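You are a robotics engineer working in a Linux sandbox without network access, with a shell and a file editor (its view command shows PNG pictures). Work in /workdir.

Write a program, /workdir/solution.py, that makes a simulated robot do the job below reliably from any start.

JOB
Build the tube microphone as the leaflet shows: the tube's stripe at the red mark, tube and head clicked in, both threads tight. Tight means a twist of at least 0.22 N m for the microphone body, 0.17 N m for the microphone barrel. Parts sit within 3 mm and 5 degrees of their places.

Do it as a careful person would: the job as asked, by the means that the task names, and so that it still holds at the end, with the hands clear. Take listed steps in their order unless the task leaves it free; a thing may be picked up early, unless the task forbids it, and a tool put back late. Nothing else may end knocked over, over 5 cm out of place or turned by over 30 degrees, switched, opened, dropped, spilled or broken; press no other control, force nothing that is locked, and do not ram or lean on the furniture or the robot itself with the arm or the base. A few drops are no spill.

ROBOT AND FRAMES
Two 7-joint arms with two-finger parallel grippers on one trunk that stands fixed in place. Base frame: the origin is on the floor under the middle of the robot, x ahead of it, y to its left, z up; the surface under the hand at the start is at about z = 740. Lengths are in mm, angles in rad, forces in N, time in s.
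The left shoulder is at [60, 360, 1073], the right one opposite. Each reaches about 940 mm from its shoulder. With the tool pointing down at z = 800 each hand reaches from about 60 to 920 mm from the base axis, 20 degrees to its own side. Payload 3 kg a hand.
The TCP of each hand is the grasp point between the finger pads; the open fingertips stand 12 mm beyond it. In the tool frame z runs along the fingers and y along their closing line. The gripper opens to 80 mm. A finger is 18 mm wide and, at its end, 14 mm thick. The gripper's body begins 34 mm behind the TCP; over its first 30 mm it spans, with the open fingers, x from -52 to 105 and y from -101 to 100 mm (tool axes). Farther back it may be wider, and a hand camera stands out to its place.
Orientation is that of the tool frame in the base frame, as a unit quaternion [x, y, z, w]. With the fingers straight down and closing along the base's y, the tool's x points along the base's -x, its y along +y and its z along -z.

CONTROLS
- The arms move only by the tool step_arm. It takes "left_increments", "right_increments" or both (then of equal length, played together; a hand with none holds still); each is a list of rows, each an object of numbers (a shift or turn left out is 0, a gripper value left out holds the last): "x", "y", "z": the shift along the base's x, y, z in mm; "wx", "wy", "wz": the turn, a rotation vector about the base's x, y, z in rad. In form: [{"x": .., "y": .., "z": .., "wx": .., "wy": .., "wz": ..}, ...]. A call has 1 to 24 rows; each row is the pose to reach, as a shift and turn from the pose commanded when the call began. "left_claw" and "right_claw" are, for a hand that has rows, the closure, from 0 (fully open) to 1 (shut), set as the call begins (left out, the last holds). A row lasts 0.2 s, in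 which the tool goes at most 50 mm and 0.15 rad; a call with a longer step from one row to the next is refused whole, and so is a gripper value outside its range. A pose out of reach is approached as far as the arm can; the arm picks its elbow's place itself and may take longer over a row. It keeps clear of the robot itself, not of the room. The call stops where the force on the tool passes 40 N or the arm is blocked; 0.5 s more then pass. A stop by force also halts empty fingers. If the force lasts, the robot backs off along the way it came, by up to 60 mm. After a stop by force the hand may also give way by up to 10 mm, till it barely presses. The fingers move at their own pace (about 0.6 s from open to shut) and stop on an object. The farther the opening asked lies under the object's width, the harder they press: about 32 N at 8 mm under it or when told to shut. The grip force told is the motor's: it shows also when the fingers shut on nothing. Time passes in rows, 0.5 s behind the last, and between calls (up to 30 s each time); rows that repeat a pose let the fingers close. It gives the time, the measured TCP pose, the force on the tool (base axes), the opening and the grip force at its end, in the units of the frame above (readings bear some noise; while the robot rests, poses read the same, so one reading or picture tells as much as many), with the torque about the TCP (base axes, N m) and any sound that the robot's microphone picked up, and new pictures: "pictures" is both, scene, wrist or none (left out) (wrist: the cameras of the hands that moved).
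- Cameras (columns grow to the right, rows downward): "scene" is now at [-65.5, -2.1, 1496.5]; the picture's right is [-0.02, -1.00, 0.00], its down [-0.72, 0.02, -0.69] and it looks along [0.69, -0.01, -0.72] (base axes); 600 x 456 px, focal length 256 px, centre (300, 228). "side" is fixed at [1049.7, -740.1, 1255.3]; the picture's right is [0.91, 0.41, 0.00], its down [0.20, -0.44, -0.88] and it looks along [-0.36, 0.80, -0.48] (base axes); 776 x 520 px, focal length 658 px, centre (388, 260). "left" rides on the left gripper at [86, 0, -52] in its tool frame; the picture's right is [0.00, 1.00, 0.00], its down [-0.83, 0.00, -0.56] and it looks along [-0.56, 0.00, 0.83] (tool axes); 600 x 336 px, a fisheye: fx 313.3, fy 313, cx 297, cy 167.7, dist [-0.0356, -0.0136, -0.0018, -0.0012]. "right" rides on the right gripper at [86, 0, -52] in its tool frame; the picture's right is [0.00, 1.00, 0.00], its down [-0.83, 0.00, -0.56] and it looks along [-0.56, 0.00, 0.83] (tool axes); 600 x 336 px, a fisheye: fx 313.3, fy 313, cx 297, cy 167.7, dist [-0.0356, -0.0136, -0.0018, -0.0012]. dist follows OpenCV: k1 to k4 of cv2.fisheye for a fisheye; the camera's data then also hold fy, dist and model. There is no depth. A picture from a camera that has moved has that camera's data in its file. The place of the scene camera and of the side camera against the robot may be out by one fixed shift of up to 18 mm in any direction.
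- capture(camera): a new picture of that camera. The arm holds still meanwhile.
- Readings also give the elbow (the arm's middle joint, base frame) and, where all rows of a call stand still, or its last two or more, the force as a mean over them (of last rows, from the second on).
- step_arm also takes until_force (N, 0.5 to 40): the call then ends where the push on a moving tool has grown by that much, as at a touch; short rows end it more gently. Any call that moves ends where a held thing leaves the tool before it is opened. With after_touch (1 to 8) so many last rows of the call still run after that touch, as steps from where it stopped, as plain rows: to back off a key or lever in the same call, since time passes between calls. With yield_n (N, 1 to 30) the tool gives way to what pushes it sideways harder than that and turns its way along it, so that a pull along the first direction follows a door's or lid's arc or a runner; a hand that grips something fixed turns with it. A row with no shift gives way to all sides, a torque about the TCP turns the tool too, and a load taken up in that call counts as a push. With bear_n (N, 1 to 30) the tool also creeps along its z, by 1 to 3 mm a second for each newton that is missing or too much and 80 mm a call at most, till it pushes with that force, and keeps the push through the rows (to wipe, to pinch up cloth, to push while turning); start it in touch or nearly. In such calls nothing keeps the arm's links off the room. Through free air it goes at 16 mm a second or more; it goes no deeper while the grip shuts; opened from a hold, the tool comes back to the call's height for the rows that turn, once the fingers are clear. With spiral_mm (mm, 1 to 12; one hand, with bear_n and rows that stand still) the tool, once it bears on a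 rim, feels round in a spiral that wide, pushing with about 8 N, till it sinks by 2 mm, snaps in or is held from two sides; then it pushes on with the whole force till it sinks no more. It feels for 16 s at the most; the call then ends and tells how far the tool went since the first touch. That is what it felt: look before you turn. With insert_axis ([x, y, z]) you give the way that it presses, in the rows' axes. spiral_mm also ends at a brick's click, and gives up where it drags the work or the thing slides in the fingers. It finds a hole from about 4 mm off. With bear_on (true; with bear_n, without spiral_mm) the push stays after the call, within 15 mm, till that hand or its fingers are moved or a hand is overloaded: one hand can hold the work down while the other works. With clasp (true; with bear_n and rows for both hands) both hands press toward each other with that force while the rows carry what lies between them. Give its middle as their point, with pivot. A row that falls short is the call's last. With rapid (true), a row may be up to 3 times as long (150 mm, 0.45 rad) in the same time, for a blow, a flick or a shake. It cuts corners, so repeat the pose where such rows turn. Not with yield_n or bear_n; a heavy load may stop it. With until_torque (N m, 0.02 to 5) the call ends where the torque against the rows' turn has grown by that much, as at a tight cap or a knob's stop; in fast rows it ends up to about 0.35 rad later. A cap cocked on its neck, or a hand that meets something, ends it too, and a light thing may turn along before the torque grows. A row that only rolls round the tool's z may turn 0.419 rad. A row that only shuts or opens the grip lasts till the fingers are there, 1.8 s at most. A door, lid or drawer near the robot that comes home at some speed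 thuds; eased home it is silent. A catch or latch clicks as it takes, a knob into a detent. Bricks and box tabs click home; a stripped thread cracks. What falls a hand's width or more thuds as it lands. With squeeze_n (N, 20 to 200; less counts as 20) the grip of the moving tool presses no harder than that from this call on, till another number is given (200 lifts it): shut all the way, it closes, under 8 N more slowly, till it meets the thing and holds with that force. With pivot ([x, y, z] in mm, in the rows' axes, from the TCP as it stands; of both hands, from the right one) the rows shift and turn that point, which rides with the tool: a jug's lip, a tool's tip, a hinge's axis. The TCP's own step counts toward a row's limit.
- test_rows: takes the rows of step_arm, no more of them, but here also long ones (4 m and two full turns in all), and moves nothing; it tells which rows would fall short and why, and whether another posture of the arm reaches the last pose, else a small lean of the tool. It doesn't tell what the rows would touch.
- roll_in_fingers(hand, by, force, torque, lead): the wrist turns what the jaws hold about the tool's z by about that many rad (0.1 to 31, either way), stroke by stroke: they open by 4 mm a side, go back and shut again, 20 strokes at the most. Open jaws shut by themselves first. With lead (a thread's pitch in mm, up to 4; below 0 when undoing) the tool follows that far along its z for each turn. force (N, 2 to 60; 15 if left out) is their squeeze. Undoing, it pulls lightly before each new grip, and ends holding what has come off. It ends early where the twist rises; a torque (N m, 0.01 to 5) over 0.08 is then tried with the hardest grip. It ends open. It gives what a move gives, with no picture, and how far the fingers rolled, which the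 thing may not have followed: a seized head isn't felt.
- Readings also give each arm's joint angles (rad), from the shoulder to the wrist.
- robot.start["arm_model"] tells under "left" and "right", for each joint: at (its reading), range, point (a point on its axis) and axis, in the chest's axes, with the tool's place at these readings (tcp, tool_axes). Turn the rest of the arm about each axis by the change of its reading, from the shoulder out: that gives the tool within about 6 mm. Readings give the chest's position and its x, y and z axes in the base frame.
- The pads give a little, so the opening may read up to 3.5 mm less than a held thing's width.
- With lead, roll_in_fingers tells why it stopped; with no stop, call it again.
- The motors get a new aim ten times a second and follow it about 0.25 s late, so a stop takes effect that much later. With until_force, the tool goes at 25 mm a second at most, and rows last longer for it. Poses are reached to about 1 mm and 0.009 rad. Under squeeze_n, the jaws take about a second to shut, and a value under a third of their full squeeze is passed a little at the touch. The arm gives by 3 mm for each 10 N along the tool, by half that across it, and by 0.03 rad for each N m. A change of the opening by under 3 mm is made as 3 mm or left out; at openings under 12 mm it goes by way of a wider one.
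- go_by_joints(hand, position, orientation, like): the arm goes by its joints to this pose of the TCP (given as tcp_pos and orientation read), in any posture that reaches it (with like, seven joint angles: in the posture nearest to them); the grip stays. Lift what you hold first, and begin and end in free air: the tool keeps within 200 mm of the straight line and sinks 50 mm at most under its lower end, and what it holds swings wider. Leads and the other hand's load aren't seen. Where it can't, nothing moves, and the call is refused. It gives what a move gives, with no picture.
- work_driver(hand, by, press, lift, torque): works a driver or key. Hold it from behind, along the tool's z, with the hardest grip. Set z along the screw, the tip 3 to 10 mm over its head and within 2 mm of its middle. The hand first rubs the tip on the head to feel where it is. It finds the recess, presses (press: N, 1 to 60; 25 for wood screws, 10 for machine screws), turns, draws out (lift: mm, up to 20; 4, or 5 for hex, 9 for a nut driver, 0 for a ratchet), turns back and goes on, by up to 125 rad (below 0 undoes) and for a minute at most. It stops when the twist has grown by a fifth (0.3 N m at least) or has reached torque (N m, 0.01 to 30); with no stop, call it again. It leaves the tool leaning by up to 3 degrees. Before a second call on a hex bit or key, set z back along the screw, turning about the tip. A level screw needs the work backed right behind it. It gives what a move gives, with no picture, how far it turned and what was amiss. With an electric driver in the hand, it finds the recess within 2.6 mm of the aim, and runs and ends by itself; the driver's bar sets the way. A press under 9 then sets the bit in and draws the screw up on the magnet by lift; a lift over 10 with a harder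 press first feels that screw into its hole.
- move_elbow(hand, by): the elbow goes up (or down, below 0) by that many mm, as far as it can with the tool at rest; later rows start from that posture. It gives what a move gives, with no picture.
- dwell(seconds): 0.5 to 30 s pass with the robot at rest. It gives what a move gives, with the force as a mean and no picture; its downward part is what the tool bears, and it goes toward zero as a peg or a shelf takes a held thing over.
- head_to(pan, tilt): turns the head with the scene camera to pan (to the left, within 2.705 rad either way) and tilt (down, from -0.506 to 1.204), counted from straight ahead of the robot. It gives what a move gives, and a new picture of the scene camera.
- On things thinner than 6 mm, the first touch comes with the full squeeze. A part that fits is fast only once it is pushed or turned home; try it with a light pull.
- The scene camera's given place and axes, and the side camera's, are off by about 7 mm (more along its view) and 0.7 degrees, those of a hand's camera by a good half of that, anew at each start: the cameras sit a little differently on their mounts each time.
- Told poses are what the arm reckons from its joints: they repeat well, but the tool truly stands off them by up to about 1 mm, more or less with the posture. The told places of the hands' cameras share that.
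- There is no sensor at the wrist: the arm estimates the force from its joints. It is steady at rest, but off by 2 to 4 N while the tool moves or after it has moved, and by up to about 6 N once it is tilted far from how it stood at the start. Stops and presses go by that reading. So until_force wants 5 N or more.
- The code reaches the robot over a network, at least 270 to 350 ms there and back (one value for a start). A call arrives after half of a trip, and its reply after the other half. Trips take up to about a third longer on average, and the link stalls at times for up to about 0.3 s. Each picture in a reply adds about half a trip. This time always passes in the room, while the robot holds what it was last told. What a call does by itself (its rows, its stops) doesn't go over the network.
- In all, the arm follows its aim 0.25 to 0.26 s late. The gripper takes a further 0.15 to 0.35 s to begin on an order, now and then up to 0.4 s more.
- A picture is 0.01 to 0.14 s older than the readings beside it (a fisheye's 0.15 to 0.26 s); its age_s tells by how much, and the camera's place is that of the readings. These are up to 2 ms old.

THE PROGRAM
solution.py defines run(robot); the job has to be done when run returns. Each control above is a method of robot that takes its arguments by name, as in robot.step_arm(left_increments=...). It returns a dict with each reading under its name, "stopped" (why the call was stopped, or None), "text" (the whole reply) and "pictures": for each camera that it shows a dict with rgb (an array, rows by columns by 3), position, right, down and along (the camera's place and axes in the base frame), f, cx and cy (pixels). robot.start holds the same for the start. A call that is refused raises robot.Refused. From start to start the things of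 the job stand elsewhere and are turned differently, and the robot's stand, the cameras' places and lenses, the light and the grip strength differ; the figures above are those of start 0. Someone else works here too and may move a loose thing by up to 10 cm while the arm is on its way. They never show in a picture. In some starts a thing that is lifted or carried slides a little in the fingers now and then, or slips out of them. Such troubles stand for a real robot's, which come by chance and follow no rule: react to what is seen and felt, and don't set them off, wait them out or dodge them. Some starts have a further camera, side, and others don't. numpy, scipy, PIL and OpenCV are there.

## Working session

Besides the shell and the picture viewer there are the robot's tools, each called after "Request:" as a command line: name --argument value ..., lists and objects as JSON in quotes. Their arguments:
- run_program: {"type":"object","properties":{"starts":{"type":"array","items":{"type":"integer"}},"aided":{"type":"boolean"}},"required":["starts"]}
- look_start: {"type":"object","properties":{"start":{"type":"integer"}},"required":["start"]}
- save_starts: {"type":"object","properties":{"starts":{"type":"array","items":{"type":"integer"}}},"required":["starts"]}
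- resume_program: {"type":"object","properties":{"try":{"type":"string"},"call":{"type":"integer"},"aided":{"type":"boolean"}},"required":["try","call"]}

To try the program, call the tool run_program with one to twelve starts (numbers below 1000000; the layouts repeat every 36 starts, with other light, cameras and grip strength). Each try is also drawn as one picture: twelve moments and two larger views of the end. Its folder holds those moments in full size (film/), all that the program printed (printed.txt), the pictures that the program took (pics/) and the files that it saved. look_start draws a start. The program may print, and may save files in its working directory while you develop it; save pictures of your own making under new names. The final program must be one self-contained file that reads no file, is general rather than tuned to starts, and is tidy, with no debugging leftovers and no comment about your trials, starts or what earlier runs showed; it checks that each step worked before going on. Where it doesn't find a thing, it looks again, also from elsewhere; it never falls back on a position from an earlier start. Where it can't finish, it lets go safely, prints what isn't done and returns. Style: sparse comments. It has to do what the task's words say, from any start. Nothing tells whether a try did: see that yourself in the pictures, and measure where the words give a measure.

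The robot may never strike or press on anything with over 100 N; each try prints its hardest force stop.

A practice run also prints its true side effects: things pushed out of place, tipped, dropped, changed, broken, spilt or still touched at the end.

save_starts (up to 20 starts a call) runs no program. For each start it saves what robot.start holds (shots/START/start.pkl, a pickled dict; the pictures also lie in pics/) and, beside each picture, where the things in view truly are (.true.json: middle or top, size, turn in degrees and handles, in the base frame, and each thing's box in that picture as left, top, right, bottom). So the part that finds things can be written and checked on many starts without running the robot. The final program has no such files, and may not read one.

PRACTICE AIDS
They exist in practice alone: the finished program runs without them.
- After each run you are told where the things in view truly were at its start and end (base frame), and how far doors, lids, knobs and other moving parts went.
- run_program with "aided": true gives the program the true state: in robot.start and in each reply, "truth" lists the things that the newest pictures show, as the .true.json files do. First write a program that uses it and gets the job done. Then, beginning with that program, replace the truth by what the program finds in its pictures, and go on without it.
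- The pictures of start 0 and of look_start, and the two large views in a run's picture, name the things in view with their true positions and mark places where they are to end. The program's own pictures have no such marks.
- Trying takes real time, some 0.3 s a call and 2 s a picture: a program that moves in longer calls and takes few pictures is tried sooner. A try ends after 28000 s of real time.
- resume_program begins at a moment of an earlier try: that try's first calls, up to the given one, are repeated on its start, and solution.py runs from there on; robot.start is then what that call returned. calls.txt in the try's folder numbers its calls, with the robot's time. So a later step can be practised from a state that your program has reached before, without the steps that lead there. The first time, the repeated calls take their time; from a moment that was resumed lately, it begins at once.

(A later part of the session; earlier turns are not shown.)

```bash
cd /workdir/dev; wc -l *.py *.sh; cat a_head.py b_solids.py c_fit.py
```

```text
    87 a_head.py
   162 b_solids.py
    41 base0.py
   175 c_fit.py
    64 d_parts.py
    75 dv.py
   162 e_find.py
    24 ev.py
   117 f_arm.py
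   204 g_rig.py
   128 h_scout.py
   246 i_hands.py
   117 j_site.py
   258 k_build.py
    24 kin0.py
     4 main.py
    18 main_a.py
    19 main_b.py
    44 main_close.py
     4 main_full.py
    32 main_r.py
    17 main_survey.py
    71 mock.py
    15 mont.py
    26 off.py
    31 sv.py
    15 top.py
     8 truth.py
    96 z_debug.py
     4 all.sh
     5 build.sh
     4 lg.sh
     3 resume.sh
  2300 total
"""Builds the tube microphone. Lengths are in mm, angles in rad, poses are 4x4 matrices."""
import re
from collections import namedtuple
from functools import cached_property

import cv2
import numpy as np
from scipy.spatial.transform import Rotation

TABLE = 740.0
HANDS = ("left", "right")
OTHER = {"left": "right", "right": "left"}
X, Y, Z = np.eye(3)


class Trouble(Exception):
    """A step did not work."""


class FootMoved(Trouble):
    pass


# ---------------------------------------------------------------- geometry

def unit(v):
    return v / np.linalg.norm(v, axis=-1, keepdims=True)


def turn(vector):
    return Rotation.from_rotvec(np.array(vector, float)).as_matrix()


def rotvec(matrix):
    return Rotation.from_matrix(matrix).as_rotvec()


def pose(place=(0, 0, 0), axes=np.eye(3)):
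    T = np.eye(4)
    T[:3, :3], T[:3, 3] = axes, place
    return T


def shift(x=0.0, y=0.0, z=0.0):
    return pose((x, y, z))


def spin(axis, angle):
    return pose(axes=turn(axis * angle))


def inv(T):
    return np.linalg.inv(T)


def put(T, points):
    return np.asarray(points, float) @ T[:3, :3].T + T[:3, 3]


def moved(T, by):
    return shift(*by) @ T


def bearing(v):
    return np.arctan2(v[1], v[0])


def wrap(angle):
    return (angle + np.pi) % (2 * np.pi) - np.pi


def between(a, b):
    return np.arccos(np.clip(np.dot(unit(a), unit(b)), -1, 1))


def gap(A, B):
    return np.linalg.norm(A[:3, 3] - B[:3, 3])


def blend(A, B, share):
    return pose(A[:3, 3] + share * (B[:3, 3] - A[:3, 3]), turn(share * rotvec(B[:3, :3] @ A[:3, :3].T)) @ A[:3, :3])


def line(a, b, step):
    count = max(2, int(np.ceil(np.linalg.norm(np.subtract(b, a)) / step)) + 1)
    return np.linspace(a, b, count)


# ---------------------------------------------------------------- solids
# Each gives its distance to points, and its outline from an eye as points with tangents.

def join(pieces):
    pieces = list(pieces) or [(np.zeros((0, 3)), np.zeros((0, 3)))]
    return tuple(np.concatenate(column) for column in zip(*pieces))


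def circle(radius, height, step):
    a = np.linspace(0, 2 * np.pi, max(8, int(2 * np.pi * radius / step)), endpoint=False)
    c, s = np.cos(a), np.sin(a)
    return np.c_[radius * c, radius * s, np.full(len(a), height)], np.c_[-s, c, 0 * a]


def stroke(a, b, step):
    ends = line(a, b, step)
    points = (ends[1:] + ends[:-1]) / 2
    return points, np.tile(unit(ends[-1] - ends[0]), (len(points), 1))


class Cone:
    def __init__(self, low, high, radius, top=None, bore=0.0, rims=(0, 1), clear=False):
        self.low, self.high, self.bore, self.rims, self.clear = low, high, bore, rims, clear
        self.radii = (radius, radius if top is None else top)

    def distance(self, p):
        r, z = np.hypot(p[..., 0], p[..., 1]), p[..., 2]
        side = r - np.interp(z, (self.low, self.high), self.radii)
        if self.bore:
            side = np.maximum(side, self.bore - r)
        ends = np.maximum(self.low - z, z - self.high)
        return np.minimum(np.maximum(side, ends), 0) + np.hypot(np.maximum(side, 0), np.maximum(ends, 0))

    def outline(self, eye, step):
        heights = (self.low, self.high)
        pieces = [circle(r, heights[i], step) for i in self.rims for r in (self.radii[i], self.bore) if r]
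        slope = (self.radii[1] - self.radii[0]) / (self.high - self.low)
        cosine = (self.radii[0] + slope * (eye[2] - self.low)) / max(np.hypot(*eye[:2]), 1e-6)
        if abs(cosine) < 1:
            for a in bearing(eye) + np.arccos(cosine) * np.array([-1, 1]):
                ends = [(r * np.cos(a), r * np.sin(a), z) for r, z in zip(self.radii, heights)]
                pieces.append(stroke(*ends, step))
        return join(pieces)


class Ball:
    clear = False

    def __init__(self, height, radius):
        self.centre, self.radius = Z * height, radius

    def distance(self, p):
        return np.linalg.norm(p - self.centre, axis=-1) - self.radius

    def outline(self, eye, step):
        ray = eye - self.centre
        back = self.radius ** 2 / np.linalg.norm(ray)
        across = unit(np.cross(ray, (0.31, 0.77, 0.56)))
        axes = np.c_[across, np.cross(unit(ray), across), unit(ray)]
        points, tangents = circle(np.sqrt(max(self.radius ** 2 - back ** 2, 1)), back, step)
        return points @ axes.T + self.centre, tangents @ axes.T


class Dome(Ball):
    def outline(self, eye, step):
        points, tangents = super().outline(eye, step)
        upper = points[:, 2] > self.centre[2]
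        return points[upper], tangents[upper]


class Box:
    clear = False

    def __init__(self, xs, ys, zs):
        self.ends = np.array([xs, ys, zs], float)

    def distance(self, p):
        out = np.maximum(self.ends[:, 0] - p, p - self.ends[:, 1])
        return np.minimum(out.max(-1), 0) + np.linalg.norm(np.maximum(out, 0), axis=-1)

    def outline(self, eye, step):
        corner = lambda k: [self.ends[i, k >> i & 1] for i in range(3)]
        return join(stroke(corner(k), corner(k | 1 << i), step)
                    for k in range(8) for i in range(3) if not k >> i & 1)


class Placed:
    """A solid at a pose."""

    def __init__(self, T, solid):
        self.T, self.back, self.solid, self.clear = T, inv(T), solid, solid.clear

    def distance(self, p):
        return self.solid.distance(put(self.back, p))

    def outline(self, eye, step):
        points, tangents = self.solid.outline(put(self.back, eye), step)
        return put(self.T, points), tangents @ self.T[:3, :3].T


class Plain(Placed):
    """A solid at a pose that shows no edges to rely on."""

    def outline(self, eye, step):
        return join([])


class Drawing:
    """Lines and circles on a face."""
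    clear = True

    def __init__(self, lines=(), circles=()):
        self.lines, self.circles = lines, circles

    def distance(self, p):
        return np.full(p.shape[:-1], np.inf)

    def outline(self, eye, step):
        pieces = [stroke(a, b, step) for corners in self.lines for a, b in zip(corners, corners[1:])]
        for x, y, z, radius in self.circles:
            points, tangents = circle(radius, z, step)
            pieces.append((points + (x, y, 0), tangents))
        return join(pieces)


class Group:
    clear = False

    def __init__(self, *solids):
        self.solids = solids

    def distance(self, p):
        return np.min([s.distance(p) for s in self.solids], axis=0)

    def hides(self, p):
        return sum((s.distance(p) < -0.15 for s in self.solids if not s.clear), np.zeros(p.shape[:-1], bool))

    def outline(self, eye, step):
        return join(s.outline(eye, step) for s in self.solids)


def painted(colour, solid):
    solid.colour = colour
    return solid


def rectangle(xs, ys, z):
    return [(xs[i], ys[j], z) for i, j in ((0, 0), (1, 0), (1, 1), (0, 1), (0, 0))]


def seen(points, eye, things):
    """Which points no thing, given as (pose, shape), hides from the eye."""
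    rays = eye - points
    reach = np.r_[np.geomspace(0.4, 8, 9), np.arange(11, 60, 3.5), np.arange(60, 260, 7)]
    reach = np.minimum(reach, np.linalg.norm(rays, axis=1, keepdims=True) - 20)
    probes = points[:, None] + unit(rays)[:, None] * reach[..., None]
    free = np.ones(len(points), bool)
    for T, shape in things:
        free[free] = ~shape.hides(put(inv(T), probes[free])).any(1)
    return free


# ---------------------------------------------------------------- pictures

class View:
    """A picture with its camera. `mount` corrects the camera's told pose."""

    def __init__(self, picture, mount=np.eye(4)):
        self.picture, self.mount = picture, mount
        u, _, vt = np.linalg.svd(np.c_[picture["right"], picture["down"], picture["along"]])
        self.told = pose(picture["position"], u @ vt)
        self.size = picture["rgb"].shape[1::-1]
        self.logs = cv2.GaussianBlur(np.log(picture["rgb"].astype(np.float32) + 12), (0, 0), 0.7)
        self.blockers = []

    @property
    def T(self):
        return self.told @ self.mount

    @property
    def eye(self):
        return self.T[:3, 3]

    @cached_property
    def edges(self):
        """Strength of the edges across eight directions."""
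        du, dv = (cv2.Sobel(cv2.GaussianBlur(self.logs, (0, 0), 0.7), -1, *order) / 8 for order in ((1, 0), (0, 1)))
        across = [contrast(du * np.float32(np.cos(a)) + dv * np.float32(np.sin(a))) for a in np.arange(8) * np.pi / 8]
        return np.array([cv2.GaussianBlur(np.sqrt(np.clip(c, 0.01, 0.12)), (0, 0), 0.9) for c in across])

    def pixels(self, c):
        p = self.picture
        r = np.hypot(c[..., 0], c[..., 1]) + 1e-9
        a = np.minimum(np.arctan2(r, c[..., 2]), 1.4)
        k = p.get("dist", ())
        scale = (np.tan(a) if p.get("model") != "fisheye" else
                 a * (1 + a ** 2 * np.polyval(k[::-1], a ** 2))) / r
        return np.stack([p["f"] * scale * c[..., 0] + p["cx"],
                         p.get("fy", p["f"]) * scale * c[..., 1] + p["cy"]], -1)

    def project(self, points):
        return self.pixels(put(inv(self.T), points))

    def within(self, uv, margin=3):
        centre = np.array(self.size) / 2
        return (abs(uv - centre) < centre - margin).all(-1) & (np.linalg.norm(uv - centre, axis=-1) < 310 - margin)


def sample(image, uv):
    shape = uv.shape[:-1]
    flat = uv.reshape(-1, 2).astype(np.float32)
    grid = np.resize(flat, (len(flat) // 1024 + 1, 1024, 2))
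    values = cv2.remap(image, grid, None, cv2.INTER_LINEAR)
    return values.reshape(grid.size // 2, -1)[:len(flat)].reshape(shape + image.shape[2:])


def contrast(change):
    """Strength of a step in log colour, with hue weighted over brightness."""
    grey = change.mean(-1, keepdims=True)
    return np.sqrt(grey[..., 0] ** 2 + 3 * ((change - grey) ** 2).sum(-1))


def visible_outline(view, shape, T, others=()):
    """Points of the shape's outline in its own frame, and their normals in the picture."""
    step = max(1.2, 3.5 * gap(view.T, T) / view.picture["f"])
    points, tangents = shape.outline(put(inv(T), view.eye), step)
    world = put(T, points)
    uv = view.project(world)
    along = view.project(put(T, points + 0.1 * tangents)) - uv
    keep = view.within(uv, 6)
    keep[keep] = seen(world[keep], view.eye, [(T, shape), *others, *view.blockers])
    return points[keep], unit(along[keep] + 1e-12) @ [[0, 1], [-1, 0]]


def nearest_edges(view, uv, normals, reach):
    """Pixels of the best edge along each normal, with weights."""
    offsets = np.arange(-reach - 1, reach + 1.01, 0.5)
    across = uv[:, None] + normals[:, None] * offsets[:, None]
    sideways = (normals @ [[0, -1], [1, 0]])[:, None]
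    profile = sum(sample(view.logs, across + k * sideways) for k in (-1.5, 0, 1.5)) / 3
    strength = contrast(profile[:, 2:] - profile[:, :-2])
    left, mid, right = strength[:, :-2], strength[:, 1:-1], strength[:, 2:]
    offsets = offsets[2:-2]
    merit = np.sqrt(mid) * (mid >= left) * (mid > right) * np.exp(-(offsets / reach) ** 2)
    pick = np.arange(len(uv)), merit.argmax(1)
    bend = np.minimum(left[pick] + right[pick] - 2 * mid[pick], -1e-6)
    offset = offsets[pick[1]] + np.clip((left[pick] - right[pick]) / bend / 4, -0.25, 0.25)
    weight = np.clip((mid[pick] - 0.02) / 0.06, 0, 1) * (merit[pick] > 0)
    return uv + normals * offset[:, None], weight


def nudge(d):
    return pose(d[:3], turn(d[3:]))


def edge_terms(view, shape, T, frame, reach, others):
    """Edge misfits, their weights, and their slopes by a nudge of the thing (in `frame`) and of the camera."""
    points, normals = visible_outline(view, shape, T, others)
    if len(points) == 0:
        return np.zeros(0), np.zeros(0), np.zeros((0, 6)), np.zeros((0, 6))
    world = put(T, points)
    c = put(inv(view.T), world)
    uv = view.pixels(c)
    found, weight = nearest_edges(view, uv, normals, reach)
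    misfit = ((found - uv) * normals).sum(1)
    slope = np.stack([((view.pixels(c + 0.01 * e) - uv) * normals).sum(1) / 0.01 for e in (X, Y, Z)], 1)
    local = slope @ view.T[:3, :3].T @ frame[:3, :3]
    weight = weight / (1 + (misfit / (0.3 * reach)) ** 2) ** 2
    return misfit, weight, np.c_[local, np.cross(put(inv(frame), world), local)], -np.c_[slope, np.cross(c, slope)]


def lock_on(shape, T, views, spread, frame, others):
    """Of many nudges, drawn ever nearer to the best so far, the one that lays the outline most on edges."""
    outlines = []
    for view in views:
        points, normals = visible_outline(view, shape, T, others)
        uv = view.project(put(T, points))
        slopes = np.stack([view.project(put(frame @ nudge(0.01 * step) @ inv(frame) @ T, points)) - uv
                           for step in np.diag(spread)]) / 0.01
        outlines.append((view, uv, slopes, np.round(bearing(normals.T) * 8 / np.pi).astype(int) % 8))
    count = max(sum(len(uv) for _, uv, *_ in outlines), 1)
    random, best = np.random.default_rng(0), np.zeros((1, 6))
    for scale, keep in ((0.9, 30), (0.3, 12), (0.15, 5), (0.07, 2), (0.03, 1)):
        trials = np.vstack([best, random.choice(best, 700) + random.normal(0, scale, (700, 6))])
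        scores = -0.001 * (trials ** 2).sum(1)
        for view, uv, slopes, directions in outlines:
            u, v = np.clip(uv + np.tensordot(trials, slopes, 1) + 0.5, 0, np.subtract(view.size, 1)).astype(int).T
            scores += view.edges[directions[:, None], v, u].sum(0) / count
        best = trials[np.argsort(-scores)[:keep]]
    return best[0]


def fit(shape, T, views, freedom, frame=None, others=()):
    """Fits a pose to the edges. `freedom` gives the spread of three shifts and three turns in `frame`.

    Returns the pose and the share of the outline that lies on edges.
    """
    spread, frame = np.array(freedom, float), shift(*T[:3, 3]) if frame is None else frame
    local, total = inv(frame) @ T, lock_on(shape, T, views, spread, frame, others)
    frame = frame @ nudge(total * spread)
    for reach in (4, 3, 2, 2):
        misfit, weight, slopes, _ = join(edge_terms(v, shape, frame @ local, frame, reach, others) for v in views)
        if len(misfit) < 12:
            return T, 0.0
        J = slopes * spread
        trust = weight / (0.7 * reach) ** 2
        d = np.linalg.solve(J.T * trust @ J + np.eye(6), J.T @ (trust * misfit) - total)
        total, frame = total + d, frame @ nudge(d * spread)
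    return frame @ local, np.mean((abs(misfit) < 1) * (weight > 0.1))


def calibrate(sightings, reaches=(8, 8, 6, 4, 3, 2, 2, 2)):
    """Fits one camera's mount together with things given as [shape, pose, freedom, views]."""
    views = [v for *_, group in sightings for v in group]
    spread = np.concatenate([[4, 4, 4, 0.008, 0.008, 0.008]] + [s[2] for s in sightings])
    total = np.zeros(len(spread))
    for reach in reaches:
        H, g = np.eye(len(spread)), -total
        for k, (shape, T, _, group) in enumerate(sightings):
            misfit, weight, own, camera = join(edge_terms(v, shape, T, shift(*T[:3, 3]), reach, ()) for v in group)
            J = np.zeros((len(misfit), len(spread)))
            J[:, :6], J[:, 6 * k + 6:6 * k + 12] = camera, own
            J *= spread
            trust = weight / (0.7 * reach) ** 2
            H, g = H + J.T * trust @ J, g + J.T @ (trust * misfit)
        d = np.linalg.solve(H, g)
        total = total + d
        steps = (d * spread).reshape(-1, 6)
        mount = views[0].mount @ nudge(steps[0])
        for view in views:
            view.mount = mount
        for sighting, step in zip(sightings, steps[1:]):
            frame = shift(*sighting[1][:3, 3])
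            sighting[1] = frame @ nudge(step) @ inv(frame) @ sighting[1]
    return mount
```

```bash
cd /workdir/dev; cat d_parts.py e_find.py
```

```text
# ---------------------------------------------------------------- the parts
# Each has z along its axis as built.

STUD, SLOT = shift(-30.2, 0, 19), shift(52.5, 0, 38)
BOARD = shift(y=-96) @ spin(X, -np.pi / 6)
PIN_HOLES = [(8.75 * np.cos(a), 8.75 * np.sin(a), 48, 1.5) for a in (np.arange(8) + 0.5) * np.pi / 4]
SHAPES = {
    "foot": Group(painted("black", Box((-85.3, 85.3), (-55, 55), (0, 16.3))),
                  painted("black", Plain(np.eye(4), Box((-80, 80), (-50, 50), (0, 19)))),
                  painted("steel", Placed(STUD, Cone(0, 25, 5, rims=(1,)))),
                  painted("steel", Placed(SLOT, Box((-9, 9), (-13, 13), (-19, 0)))),
                  Placed(SLOT, Drawing([rectangle((-3, 3), (-7.2, 7.2), 0)]))),
    "washer": Group(painted("black", Cone(0, 14, 21.5)), Drawing(circles=[(0, 0, 14, 5.5)])),
    "body": Group(painted("white", Plain(np.eye(4), Cone(0, 6, 25))), Cone(0, 26.6, 26.3),
                  painted("brass", Cone(26.6, 32.3, 22.4, rims=(0,))), painted("white", Cone(32.3, 48, 19.8)),
                  Drawing([rectangle((11.4, 20), (-1.4, 1.4), 48)], [*PIN_HOLES, (0, 0, 0, 5)])),
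    "tube": Group(Cone(-14, 0, 3.6, rims=(0,)), painted("brown", Cone(0, 16, 16.4)),
                  Cone(16, 44, 13.4, rims=(), clear=True), painted("steel", Plain(np.eye(4), Cone(16, 46, 10))),
                  Plain(np.eye(4), Ball(44, 14)), Dome(46, 10.9)),
    "ring": Group(painted("red", Cone(0, 12, 19.5, bore=13.5))),
    "barrel": Group(Cone(0, 4, 26.2, bore=22.5), painted("white", Cone(4, 82, 26.2, rims=(1,))),
                    Cone(82, 86, 26.2, rims=(1,)), painted("white", Cone(86, 94.5, 26.2, 23.5, rims=())),
                    Cone(94.5, 99, 23.5, 13, rims=()), Cone(99, 104, 12.1), Drawing(circles=[(0, 0, 104, 6.3)])),
    "head": Group(painted("steel", Ball(0, 24.6)), Cone(-5.2, 5.2, 25), painted("steel", Cone(-36.4, -21, 11.6)),
                  painted("brass", Cone(-46.4, -36.4, 5.9, rims=(0,)))),
    "shield": Group(painted("black", Placed(shift(z=180) @ spin(Y, np.pi / 2),
                                            Group(Cone(-5.2, 5.2, 39.7, bore=35), Cone(-1, 1, 35, rims=())))),
                    painted("black", Box((-6, 6), (-6, 6), (92, 125))), Cone(20, 140, 3.2, rims=()),
                    Box((-9, 9), (-9, 9), (18, 20)), Box((-2, 2), (-6, 6), (0, 18))),
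    "rack": Group(painted("wood", Box((-85, 85), (-25, 25), (0, 20))),
                  painted("steel", Box((-71, -53), (-9, 9), (20, 22))),
                  Drawing(circles=[(0, 0, 20, 6), (62, 0, 20, 9.5)])),
    "leaflet": Group(painted("white", Placed(BOARD, Box((-210, 210), (0, 4), (0, 304)))),
                     Plain(shift(y=97) @ spin(X, 0.155), Box((-210, 210), (-8, 0), (0, 266)))),
}
EXTENT = {"foot": 105, "washer": 26, "body": 56, "tube": 62, "ring": 24, "barrel": 110, "head": 52, "shield": 225,
          "rack": 92, "leaflet": 340}
ROUND = ("washer", "body", "tube", "ring", "barrel", "head")
MIDDLE = {"tube": 8, "barrel": 48, "body": 24, "shield": 170}
SLACK = {"leaflet": 10, "shield": 12}


def lying(height, degrees):
    return shift(z=height) @ spin(Y, np.radians(degrees))


UPRIGHT = np.eye(4)
# The ways a thing can rest on the table, the usual one first.
RESTS = {"leaflet": [UPRIGHT], "rack": [UPRIGHT], "foot": [UPRIGHT], "ring": [UPRIGHT], "barrel": [lying(26, 90), UPRIGHT],
         "body": [UPRIGHT, lying(26, 90), lying(48, 180)], "tube": [lying(18, 96)], "head": [lying(25, tilt) for tilt in (90, 66, 125, 160)],
         "washer": [UPRIGHT], "shield": [lying(9, 91) @ shift(z=-170) @ shift(x=3)]}


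def bulk(name):
    """Small balls that line a part."""
    span = np.arange(-220, 221, 10)
    points = np.stack(np.meshgrid(span, span, span + 5), -1).reshape(-1, 3)
    points = points[abs(SHAPES[name].distance(points) + 3) < 5]
    return np.c_[points, np.full(len(points), 5)]


BULK = {name: bulk(name) for name in (*ROUND, "foot", "shield")}


# ---------------------------------------------------------------- finding things by their colours

# Middle and spread of brightness, redness and blueness, as logarithms against the lit mat.
COLOURS = {
    "mat": ((-0.2, 0.0, 0.02), (0.6, 0.07, 0.08)),
    "black": ((-0.7, 0.22, 0.06), (0.45, 0.08, 0.09)),
    "steel": ((-0.1, 0.2, 0.14), (0.75, 0.11, 0.12)),
    "white": ((0.35, 0.24, 0.2), (0.45, 0.09, 0.13)),
    "brass": ((-0.2, 0.33, -0.25), (0.6, 0.14, 0.2)),
    "brown": ((-0.5, 0.47, -0.02), (0.5, 0.15, 0.1)),
    "red": ((-0.4, 1.0, -0.02), (0.7, 0.33, 0.2)),
    "wood": ((0.1, 0.38, -0.07), (0.45, 0.09, 0.09)),
}
TONES = np.array([[1 / 3, 1, 0.073], [1 / 3, -1, -0.927], [1 / 3, 0, 1.073]], np.float32)
CELL = 4.0


def mat_colour(views):
    logs = np.concatenate([view.logs.reshape(-1, 3) for view in views])
    green = logs @ (-1, 2, -1)
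    return np.median(logs[green > np.percentile(green, 70)], axis=0)


def likeness(view, colour):
    middle, spread = np.array(COLOURS[colour], np.float32)
    misfit = ((((view.logs - view.cast) @ TONES - middle) / spread) ** 2).sum(-1)
    return 1 / (1 + (misfit / 2.2) ** 2)


def light_at(view, place):
    """The mat's colour in the light around this place."""
    tones = (sample(view.logs, view.project(circle(45, TABLE, 2)[0] + (*place[:2], 0))) - view.cast) @ TONES
    green = np.linalg.norm(tones[:, 1:], axis=1) < 0.12
    return view.cast + (min(np.median(tones[green, 0]) + 0.2, 0) if green.sum() > 10 else 0)


def uncovered(view, things):
    """A picture that is 1 where neither the things nor the hand are seen."""
    mask = view.within(np.indices(view.size).T).astype(np.float32).copy()
    for T, shape in [*things, *view.blockers]:
        for solid in shape.solids:
            points = put(inv(view.T) @ T, solid.outline(put(inv(T), view.eye), 6)[0])
            points = points[points[:, 2] > 5]
            if len(points) > 2:
                cv2.fillConvexPoly(mask, cv2.convexHull(view.pixels(points).round().astype(np.int32)), 0)
    return mask


def stencil(name, rest):
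    """Points by colour on the top of a resting thing, and on the mat around it."""
    step = EXTENT[name] / 22
    span = np.arange(-26, 27) * step
    ys = span[span < -20] if name == "leaflet" else span  # the leaflet hides what is behind it
    grid = np.stack(np.meshgrid(span, ys, np.arange(rest[2, 3] + EXTENT[name], 0, -step / 2), indexing="ij"), -1)
    distances = np.array([solid.distance(put(inv(rest), grid)) for solid in SHAPES[name].solids])
    inside = distances.min(0) < step / 4
    covered = inside.any(2).astype(np.uint8)
    i, j = np.nonzero(covered)
    k = inside.argmax(2)[i, j]
    colours = np.array([getattr(solid, "colour", "") for solid in SHAPES[name].solids])[distances[:, i, j, k].argmin(0)]
    marks = {colour: grid[i, j, k][colours == colour] for colour in sorted(set(colours) - {""})}
    away = cv2.distanceTransform(1 - covered, cv2.DIST_L2, 5) * step
    marks["mat"] = grid[:, :, -1][abs(away - 6 - step) <= step / 2]
    random = np.random.default_rng(0)
    return {colour: random.permutation(points)[:40] for colour, points in marks.items()}


class Search:
    """Looks for one thing in some views, leaving out what the others cover."""

    def __init__(self, name, views, others):
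        self.name, self.views, self.others = name, views, others
        self.masks, self.pictures = [uncovered(view, others) for view in views], {}

    def presence(self, colour, points):
        if colour not in self.pictures:
            self.pictures[colour] = [np.dstack([likeness(view, colour) * mask, mask])
                                     for view, mask in zip(self.views, self.masks)]
        total = sum(sample(picture, view.project(points)) for view, picture in zip(self.views, self.pictures[colour]))
        return (total[..., 0] + (0.12 if colour == "mat" else 0.01)) / (total[..., 1] + 0.2)

    def match(self, T):
        """How well the colours agree with the thing resting at this pose."""
        base = shift(*T[:2, 3], TABLE)
        marks = {colour: put(base, points) for colour, points in stencil(self.name, inv(base) @ T).items()}
        if len(self.views) == 1:
            marks = {colour: points[seen(points + 2 * Z, self.views[0].eye, [(T, SHAPES[self.name])])]
                     for colour, points in marks.items()}
        shares = [self.presence(colour, points).mean() for colour, points in marks.items() if len(points)]
        return np.prod(shares) ** (1 / len(shares))

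    def guesses(self, rest, low, high):
        margin = int(1.25 * EXTENT[self.name] / CELL) + 1
        xs, ys = (np.arange(a - margin * CELL, b + margin * CELL, CELL) for a, b in zip(low, high))
        ground = np.stack(np.meshgrid(xs, ys, [TABLE], indexing="ij"), -1)[:, :, 0]
        nx, ny, storey = len(xs) - 2 * margin, len(ys) - 2 * margin, max(6, EXTENT[self.name] / 14)
        headings = np.linspace(0, 2 * np.pi, 1 if self.name in ROUND and abs(rest[2, 2]) > 0.99 else 48, endpoint=False)
        marks, scores = stencil(self.name, rest), np.ones((len(headings), nx, ny), np.float32)
        for colour, points in marks.items():
            levels = np.round(points[:, 2] / storey)
            layers = {level: self.presence(colour, ground + level * storey * Z) for level in set(levels)}
            for score, heading in zip(scores, headings):
                cells = np.round(put(spin(Z, heading), points)[:, :2] / CELL).astype(int).clip(-margin, margin) + margin
                score *= sum(layers[level][i:i + nx, j:j + ny] for (i, j), level in zip(cells, levels)) / len(points)
        for _ in range(4):
            k, i, j = np.unravel_index(scores.argmax(), scores.shape)
            place = shift(xs[i + margin], ys[j + margin], TABLE)
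            yield scores[k, i, j] ** (1 / len(marks)), place @ spin(Z, headings[k]) @ rest
            scores[abs(wrap(headings - headings[k])) < 0.7, max(i - 7, 0):i + 8, max(j - 7, 0):j + 8] = 0

    def pivot(self, T):
        return pose(put(T, MIDDLE.get(self.name, 0) * Z), turn(Z * bearing(T[:, 2])))

    def settle(self, T):
        """The pose near T that fits the edges, and its quality."""
        rise, tilt = (0.01, 1e-4) if abs(T[2, 2]) > 0.99 else (0.7, 0.25 if self.name == "head" else 0.01)
        T, share = fit(SHAPES[self.name], T, self.views, (4, 4, rise, 1e-4, tilt, 0.15), self.pivot(T), self.others)
        match = self.match(T) * (self.name != "head" or T[2, 2] < 0.5)  # else its stem would be in the table
        return T, np.sqrt(match * share * (share if len(self.views) == 1 else match))  # close up, edges tell more

    def best(self, low=(280, -680), high=(1020, 680)):
        guesses = sorted((guess for rest in RESTS[self.name] for guess in self.guesses(rest, low, high)),
                         key=lambda guess: -guess[0])
        results = [self.settle(T) for score, T in guesses[:6] if score > 0.75 * guesses[0][0]]
        for count in (12, 2):
            T = max(results, key=lambda result: result[1])[0]
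            swings = np.linspace(0, 2 * np.pi, count if abs(T[2, 2]) < 0.99 else 1, endpoint=False)
            results += [self.settle(self.pivot(T) @ spin(Z, swing) @ inv(self.pivot(T)) @ T) for swing in swings]
        return max(results, key=lambda result: result[1])


# ---------------------------------------------------------------- the cameras' mounts

def pads(opening):
    corners = np.array([(9, 2, 9), (9, 9.4, 9.1), (9, 9.5, -5.2), (-9, 8.9, -5.7), (-9, 0.5, -5.7), (-9, 0.5, 0.8)])
    corners[:, 1] += opening / 2
    return Group(Drawing([corners, corners * (1, -1, 1)]))


def rough_mount(views):
    """The shift of a hand's camera that lays the outline of the dark finger pads on the pictures."""
    points, tangents = pads(views[0].opening).outline(None, 1.5)
    shifts = np.stack(np.meshgrid(*[np.arange(-12, 12.1, 0.75)] * 3), -1).reshape(-1, 1, 3)
    ahead, along = (views[0].pixels(put(inv(CAMERA), p)) for p in (points, points + 0.1 * tangents))
    inward = unit(along - ahead) @ [[0, 1], [-1, 0]] * np.sign(points[:, 1:2])
    uv = views[0].pixels(put(inv(CAMERA), points) - shifts)
    grey = np.mean([view.logs.mean(-1) for view in views], axis=0)
    steps = sample(grey, uv - 2 * inward) - sample(grey, uv + 2 * inward)
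    return pose(shifts[np.clip(steps, -0.3, 0.6).mean(1).argmax(), 0])


def find_mount(views, things=()):
    """Sets the mount of a hand's camera from its open pads, and from upright things given as (pose, shape)."""
    bare = [View(view.picture, rough_mount(views) if not things else view.mount) for view in views[:2]]
    sightings = [[pads(view.opening), view.tool, [0.01] * 3 + [1e-4] * 3, [same]] for view, same in zip(views, bare)]
    sightings += [[shape, T, (5, 5, 0.01, 1e-4, 1e-4, 0.1), views] for T, shape in things]
    mount = calibrate(sightings, (5, 4, 3, 2, 2))
    for view in views:
        view.mount = mount
    return mount
```

```bash
cd /workdir/dev; cat f_arm.py g_rig.py
```

```text
# ---------------------------------------------------------------- the arms

LINKS = np.array([(0, 0, 0), (0, 0, 0), (0, 0, 316), (82.5, 0, 0), (-82.5, 0, 384), (0, 0, 0), (-88, 0, 107)])
CAMERA = pose((86.3, 0, -51.3), turn(Y * -0.597) @ turn(Z * np.pi / 2))
DOWN = spin(Y, np.pi)
STRETCH = 0.55  # the elbow is straight a little under this angle

# Balls (link, x, y, z, radius) that cover the right arm with room to spare; the left one is its mirror image.
ARM_BALLS = np.array([
    (2, 0, 0, -150, 80), (2, 30, 0, -50, 85), (3, 0, 35, 0, 78), (3, 0, -35, 0, 78), (3, -82, 0, 85, 78),
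    (4, 0, 0, -230, 74), (4, 0, 45, -170, 68), (4, 0, 80, -115, 55), (4, 0, 80, -60, 58), (4, 0, 75, 0, 68),
    (5, 0, 0, 0, 64), (5, -44, 0, 0, 60), (5, -88, 0, -45, 56), (5, -88, 0, 0, 56), (5, -88, 0, 45, 55),
    (6, 0, 0, -28, 54), (6, 0, 62, -26, 40), (6, 0, -62, -26, 40)])


def lattice(xs, ys, zs, radius):
    return np.array([(x, y, z, radius) for x in xs for y in ys for z in zs], float)


PALM_BALLS = np.vstack([
    lattice((-20, 0, 20), np.linspace(-94, 94, 11), (-42,), 9),
    lattice((-14, 14), np.linspace(-86, 86, 7), (-64, -88), 19),
    lattice((-47,), (-13, 13), (-41, -67), 6),
    lattice((80, 96), (-9, 9), (-52, -72), 10), lattice((55,), (0,), (-80,), 12)])
OUTER_BALLS = np.vstack([lattice((0,), np.linspace(-80, 80, 5), (-66,), 32), [(88, 0, -64, 24), (-32, 0, -56, 22)]])
FINGER = np.vstack([lattice((-6, 6), (3, 11), (9, -3), 3), lattice((-4, 4), (14,), (-15,), 7),
                    lattice((-4, 4), (19,), (-27,), 8)])


def hand_balls(opening):
    finger = FINGER + (0, opening / 2, 0, 0)
    return np.vstack([PALM_BALLS, finger, finger * (1, -1, 1, 1)])


def hand_solid(opening):
    half = opening / 2
    fingers = [Box((-11, 11), sorted((s * (half - 1), s * (half + thick))), zs)
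               for s in (-1, 1) for thick, zs in ((16, (-12, 14)), (28, (-36, -10)))]
    return Group(Box((-30, 30), (-102, 102), (-100, -34)), *fingers)


class Arm:
    """Kinematics, for many postures at once."""

    def __init__(self, name, start):
        model = start["arm_model"][name]
        self.name, self.side = name, 1 if name == "left" else -1
        self.shoulder = np.add(start["chest position"], model["point"][0])
        self.low, self.high = np.array(model["range"]).T
        self.low[3], self.middle = STRETCH, (self.low[6] + self.high[6]) / 2
        self.axes = np.array([-self.side * Z, Y] * 3 + [-self.side * Z])

    def frames(self, Q):
        """The frames of the seven links and of the tool."""
        Q = np.reshape(Q, (-1, 7))
        steps = np.tile(np.eye(4), (len(Q), 8, 1, 1))
        steps[:, :7, :3, :3] = turn((Q[..., None] * self.axes).reshape(-1, 3)).reshape(-1, 7, 3, 3)
        steps[:, :, :3, 3] = np.vstack([self.shoulder, LINKS[1:], 100 * Z])
        for k in range(1, 8):
            steps[:, k] = steps[:, k - 1] @ steps[:, k]
        return steps

    def tool(self, q):
        return self.frames(q)[0, 7]

    def solve(self, goals, Q, rounds):
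        """Moves the postures to the goals by least joint motion, as the robot does. Also tells which got there."""
        Q = np.array(Q, float).reshape(-1, 7)
        goals = np.broadcast_to(goals, (len(Q), 4, 4))
        todo = np.arange(len(Q))
        for _ in range(rounds + 1):
            F = self.frames(Q[todo])
            tip = F[:, 7, :3, 3]
            error = np.c_[(goals[todo, :3, 3] - tip) / 300, rotvec(goals[todo, :3, :3] @ F[:, 7, :3, :3].mT)]
            off = np.linalg.norm(error, axis=1) > 1e-3
            todo, F, tip, error = todo[off], F[off], tip[off], error[off]
            if not len(todo):
                break
            axes = np.einsum("nkij,kj->nki", F[:, :7, :3, :3], self.axes)
            JT = np.concatenate([np.cross(axes, tip[:, None] - F[:, :7, :3, 3]) / 300, axes], 2)
            step = (JT @ np.linalg.solve(JT.mT @ JT + 3e-4 * np.eye(6), error[..., None]))[..., 0]
            Q[todo] += step / np.maximum(1, abs(step).max(1, keepdims=True) / 0.5)
            Q[:, :6] = np.clip(Q[:, :6], self.low[:6], self.high[:6])
        reached = np.ones(len(Q), bool)
        reached[todo] = False
        return Q, reached

    def postures(self, goals):
        """Postures with the elbow up, out and in that reach the goals, and the goal that each reaches."""
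        swings = np.array([0.0, 0.6, 1.1, 1.5, -0.5, -0.9])
        offset = goals[:, :3, 3] - 207 * goals[:, :3, 2] - self.shoulder
        near = np.flatnonzero(np.linalg.norm(offset, axis=1) < 810)
        index, swing = np.repeat(near, len(swings)), np.tile(swings, len(near))
        if not len(index):
            return np.zeros((0, 7)), index
        Q = np.tile([0, 0.4, 0, 2.0, 0, 0.9, 0], (len(index), 1))
        Q[:, 0] = -self.side * bearing(offset[index].T) - 0.75 * swing
        Q[:, 1:6] += np.c_[0.6 * swing ** 2, swing, 0 * swing, -swing, 0.3 * swing ** 2]
        twist = self.frames(Q)[:, 7, :3, :3].mT @ goals[index, :3, :3]
        Q[:, 6] = -self.side * np.arctan2(twist[:, 1, 0] - twist[:, 0, 1], twist[:, 0, 0] + twist[:, 1, 1])
        Q, reached = self.solve(goals[index], Q, 20)
        Q[:, 6] = self.middle + wrap(Q[:, 6] - self.middle)
        return Q[reached], index[reached]

    def ease(self, Q):
        return np.minimum(Q - self.low, self.high - Q).min(-1)

    def balls(self, Q, in_hand):
        """Centres and radii of the arm's balls, followed by the ones given in the tool frame."""
        F = self.frames(Q)
        link = F[:, ARM_BALLS[:, 0].astype(int)]
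        local = ARM_BALLS[:, 1:4] * (1, -self.side, 1)
        arm = np.einsum("nkij,kj->nki", link[..., :3, :3], local) + link[..., :3, 3]
        hand = in_hand[:, :3] @ F[:, 7, :3, :3].mT + F[:, 7, None, :3, 3]
        return np.concatenate([arm, hand], 1), np.r_[ARM_BALLS[:, 4], in_hand[:, 3]]


# ---------------------------------------------------------------- planning and moving

TRUNK = Box((-300, 150), (-460, 460), (0, 1150))
SELF = (ARM_BALLS[:, 0] == 4) & (ARM_BALLS[:, 3] < -50)


class Rig:
    """The robot with what it knows of the table."""

    def __init__(self, robot):
        self.robot, self.reading = robot, dict(robot.start)
        self.arms = {hand: Arm(hand, robot.start) for hand in HANDS}
        self.mounts = {hand: np.eye(4) for hand in HANDS}
        self.bias = {hand: np.zeros(3) for hand in HANDS}
        self.at = {hand: self.told(hand) for hand in HANDS}
        self.casts = dict.fromkeys(HANDS)
        self.things, self.fences = {}, []
        self.held = {}  # hand: (part, its pose in the tool frame)
        self.widths, self.snapped = {}, False

    def call(self, control, **arguments):
        try:
            reply = getattr(self.robot, control)(**arguments)
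        except self.robot.Refused as refusal:
            raise Trouble(f"{control} was refused: {refusal}") from None
        self.reading.update(reply)
        sounds = re.findall("snap|pop", " ".join(re.findall("heard:.*", reply["text"])))
        self.snapped = sounds[-1] == "snap" if sounds else self.snapped
        return reply

    def told(self, hand):
        axes = Rotation.from_quat(self.reading[f"{hand}_orientation"]).as_matrix()
        return pose(self.reading[f"{hand}_tcp_pos"] + self.bias[hand], axes)

    def joints(self, hand):
        return np.array(self.reading[f"{hand}_joint angles"])

    def opening(self, hand):
        return self.reading[f"{hand}_grip_width"]

    def look(self, hand):
        view = View(self.call("capture", camera=hand)["pictures"][hand], self.mounts[hand])
        self.at[hand] = view.tool = view.told @ inv(CAMERA)
        self.bias[hand] = view.tool[:3, 3] - self.reading[f"{hand}_tcp_pos"]
        view.hand, view.opening, view.cast = hand, self.opening(hand), self.casts[hand]
        view.blockers = [(view.tool, hand_solid(view.opening))]
        return view

    def clearance(self, hand, Q, opening, load=None, floor=TABLE, skip=(), partner=None):
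        """Least distance of the arm, the hand and its load from everything else, for each posture."""
        in_hand = hand_balls(opening)
        n, palm, fingers = np.cumsum([len(ARM_BALLS), len(PALM_BALLS), 2 * len(FINGER)])
        if load:
            name, grip = load
            in_hand = np.vstack([in_hand, np.c_[put(grip, BULK[name][:, :3]), BULK[name][:, 3]]])
        centres, radii = self.arms[hand].balls(Q, in_hand)
        radii[n:palm] += 2
        room = centres[..., 2] - radii - floor
        room[:, palm:] += 1
        room[:, fingers:] += 10

        other, things = OTHER[hand], dict(self.things)
        if other in self.held and other not in skip:
            things[self.held[other][0]] = self.at[other] @ self.held[other][1]
        for name, T in things.items():
            if name not in skip:
                near = np.linalg.norm(centres - T[:3, 3], axis=-1) - radii < EXTENT[name] + 30
                found = SHAPES[name].distance(put(inv(T), centres[near])) - SLACK.get(name, 0)
                room[near] = np.minimum(room[near], found - np.broadcast_to(radii, near.shape)[near])
        for box in self.fences:
            room = np.minimum(room, box.distance(centres) - radii)

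        if other not in skip:
            others, sizes = self.arms[other].balls(self.joints(other) if partner is None else partner, OUTER_BALLS)
            for centre, size in zip(others[0], sizes):
                if (abs(centre - centres[:, :n]).max(-1) < 330).any():
                    room = np.minimum(room, np.linalg.norm(centres - centre, axis=-1) - radii - size)
        room[:, 9:] = np.minimum(room[:, 9:], TRUNK.distance(centres[:, 9:]) - radii[9:])
        for k in np.flatnonzero(SELF):
            own = np.linalg.norm(centres[:, n:] - centres[:, k, None], axis=-1) - radii[n:] - radii[k]
            room[:, n:] = np.minimum(room[:, n:], own)
        return room.min(1)

    def plan(self, hand, paths, opening, load=None, from_here=False, **options):
        """Rates straight-line paths of the tool, and gives the best posture to begin each in."""
        arm, paths = self.arms[hand], np.array(paths)
        first, index = arm.postures(paths[:, 0])
        if from_here:
            first, index = np.tile(self.joints(hand), (len(paths), 1)), np.arange(len(paths))
        Q, ease, room = first, np.full(len(first), 0.4), np.full(len(first), 20.0)
        for k in range(paths.shape[1]):
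            if len(Q):
                Q, reached = arm.solve(paths[index, k], Q, 8)
                ease = np.minimum(ease, arm.ease(Q))
                keep = reached & (ease > 0.06)
                if keep.any():
                    room[keep] = np.minimum(room[keep], self.clearance(hand, Q[keep], opening, load, **options))
                keep &= room > 0
                first, index, Q, ease, room = (a[keep] for a in (first, index, Q, ease, room))
        merit = (np.sqrt(ease / 0.4) + np.sqrt(room / 20) - 0.1 * abs(first[:, 4])
                 - 0.03 * abs(first - self.joints(hand)).max(1))
        scores, postures = np.full(len(paths), -np.inf), np.zeros((len(paths), 7))
        order = np.argsort(merit)
        scores[index[order]], postures[index[order]] = merit[order], first[order]
        return scores, postures

    def lifts(self, hand, q, room):
        """Postures higher and higher over q, that keep off things and off the end of the arm's reach."""
        arm, chain = self.arms[hand], [q]
        ways = np.vstack([(0, 0, 50), circle(20, 45, 15)[0], circle(45, 35, 35)[0]])
        while len(chain) < 10 and arm.tool(chain[-1])[2, 3] < 1130:
            Q, reached = arm.solve(np.array([moved(arm.tool(chain[-1]), way) for way in ways]), [chain[-1]] * len(ways), 10)
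            least = np.min([room(Q + share * (chain[-1] - Q)) for share in (0, 0.25, 0.5, 0.75)], axis=0)
            good = reached & (arm.ease(Q) > 0.03) & (least > min(room(chain[-1])[0] - 2, 3))
            if not good.any():
                break
            chain.append(Q[np.argmax(np.where(good, np.minimum(room(Q), 22) + 0.2 * ways[:, 2], -np.inf))])
        return chain

    def route(self, hand, goal):
        """Postures that lead to the goal clear of everything, as low as may be."""
        arm = self.arms[hand]
        room = lambda Q: self.clearance(hand, Q, self.opening(hand), self.held.get(hand), TABLE + 30)
        free = lambda a, b: room(line(a, b, 0.03)).min() > min(room([a, b]).min() - 2, 15)
        ups, downs = (self.lifts(hand, end, room) for end in (self.joints(hand), goal))
        pairs = sorted(np.ndindex(len(ups), len(downs)), key=lambda pair: sum(pair) + max(pair))
        stops = next((ups[:i + 1] + downs[j::-1] for i, j in pairs
                      if room([ups[i], downs[j]]).min() > 8 and free(ups[i], downs[j])), None)
        random = np.random.default_rng(0)
        for _ in range(200 if stops is None else 0):
            via = np.clip((ups[-1] + downs[-1]) / 2 + random.normal(0, 0.5, 7), arm.low + 0.1, arm.high - 0.1)
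            if room(via)[0] > 20 and free(ups[-1], via) and free(via, downs[-1]):
                stops = [*ups, via, *downs[::-1]]
                break
        if stops is None:
            raise Trouble(f"there is no clear way for the {hand} arm")
        for k in range(len(stops) - 2, 0, -1):
            if between(*np.diff([arm.tool(q)[:3, 3] for q in stops[k - 1:k + 2]], axis=0) + 1e-6) < 0.1 and free(*stops[k - 1:k + 2:2]):
                del stops[k]
        return stops[1:]

    def swing(self, hand, goal):
        """Moves the joints evenly to a posture."""
        hops = int(np.ceil((abs(goal - self.joints(hand)) / ([0.9] * 6 + [2.5]) - 0.01).max()))
        for q in np.linspace(self.joints(hand), goal, hops + 1)[1:]:
            T = self.arms[hand].tool(q)
            reply = self.call("go_by_joints", hand=hand, position=T[:3, 3].tolist(), like=q.tolist(),
                              orientation=Rotation.from_matrix(T[:3, :3]).as_quat().tolist())
            self.at[hand] = self.told(hand)
            self.check_grip(hand, reply)
            if reply["stopped"]:
                raise Trouble(reply["stopped"])

    def check_grip(self, hand, reply):
        if hand in self.held and (self.opening(hand) < self.widths[hand] - 4 or "left the tool" in str(reply["stopped"])):
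            raise Trouble(f"the {self.held.pop(hand)[0]} has slipped out of the fingers")

    def travel(self, hand, goal):
        for stop in self.route(hand, goal):
            self.swing(hand, stop)

    def go(self, hand, paths, costs=0.0, **options):
        """Travels to the beginning of the best of these paths, and tells which it is."""
        scores, postures = self.plan(hand, paths, self.opening(hand), self.held.get(hand), **options)
        best = np.argmax(scores - costs)
        if scores[best] == -np.inf:
            raise Trouble(f"the {hand} arm can't get there")
        self.travel(hand, postures[best])
        return best

    def step(self, hand, goal, speed=120, rest=0, **options):
        """One straight move of the tool."""
        here = self.at[hand]
        way = np.r_[goal[:3, 3] - here[:3, 3], rotvec(goal[:3, :3] @ here[:3, :3].T)]
        count = max(np.linalg.norm(way[:3]) / (0.2 * speed), np.linalg.norm(way[3:]) / 0.12, 1)
        count = min(int(np.ceil(count)), 24 - rest)
        rows = [dict(zip(("x", "y", "z", "wx", "wy", "wz"), (way * min(1, (k + 1) / count)).tolist()))
                for k in range(count + rest)]
        reply = self.call("step_arm", **{f"{hand}_increments": rows}, **options)
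        self.at[hand] = self.told(hand) if reply["stopped"] or "bear_n" in options else goal
        self.check_grip(hand, reply)
        return reply

    def glide(self, hand, goal, speed=120):
        """Moves the tool in a straight line through free air."""
        for _ in range(3):
            stopped = self.step(hand, goal, speed)["stopped"]
            if stopped:
                raise Trouble(stopped)
            if gap(self.told(hand), goal) < 3:
                return
            self.at[hand] = self.told(hand)
        raise Trouble(f"the {hand} arm fell short")

    def jaws(self, hand, opening):
        if abs(self.opening(hand) - opening) > 1:
            self.step(hand, self.at[hand], rest=2, **{f"{hand}_claw": float(np.clip(1 - opening / 80, 0, 1))})

    def park(self, hand):
        side = self.arms[hand].side
        spot = shift(400, 520 * side, 1130)
        if gap(self.at[hand], spot) > 20:
            self.go(hand, [[spot @ spin(Z, side * yaw) @ DOWN] for yaw in (0.4, -1.2, -2.4)])
```

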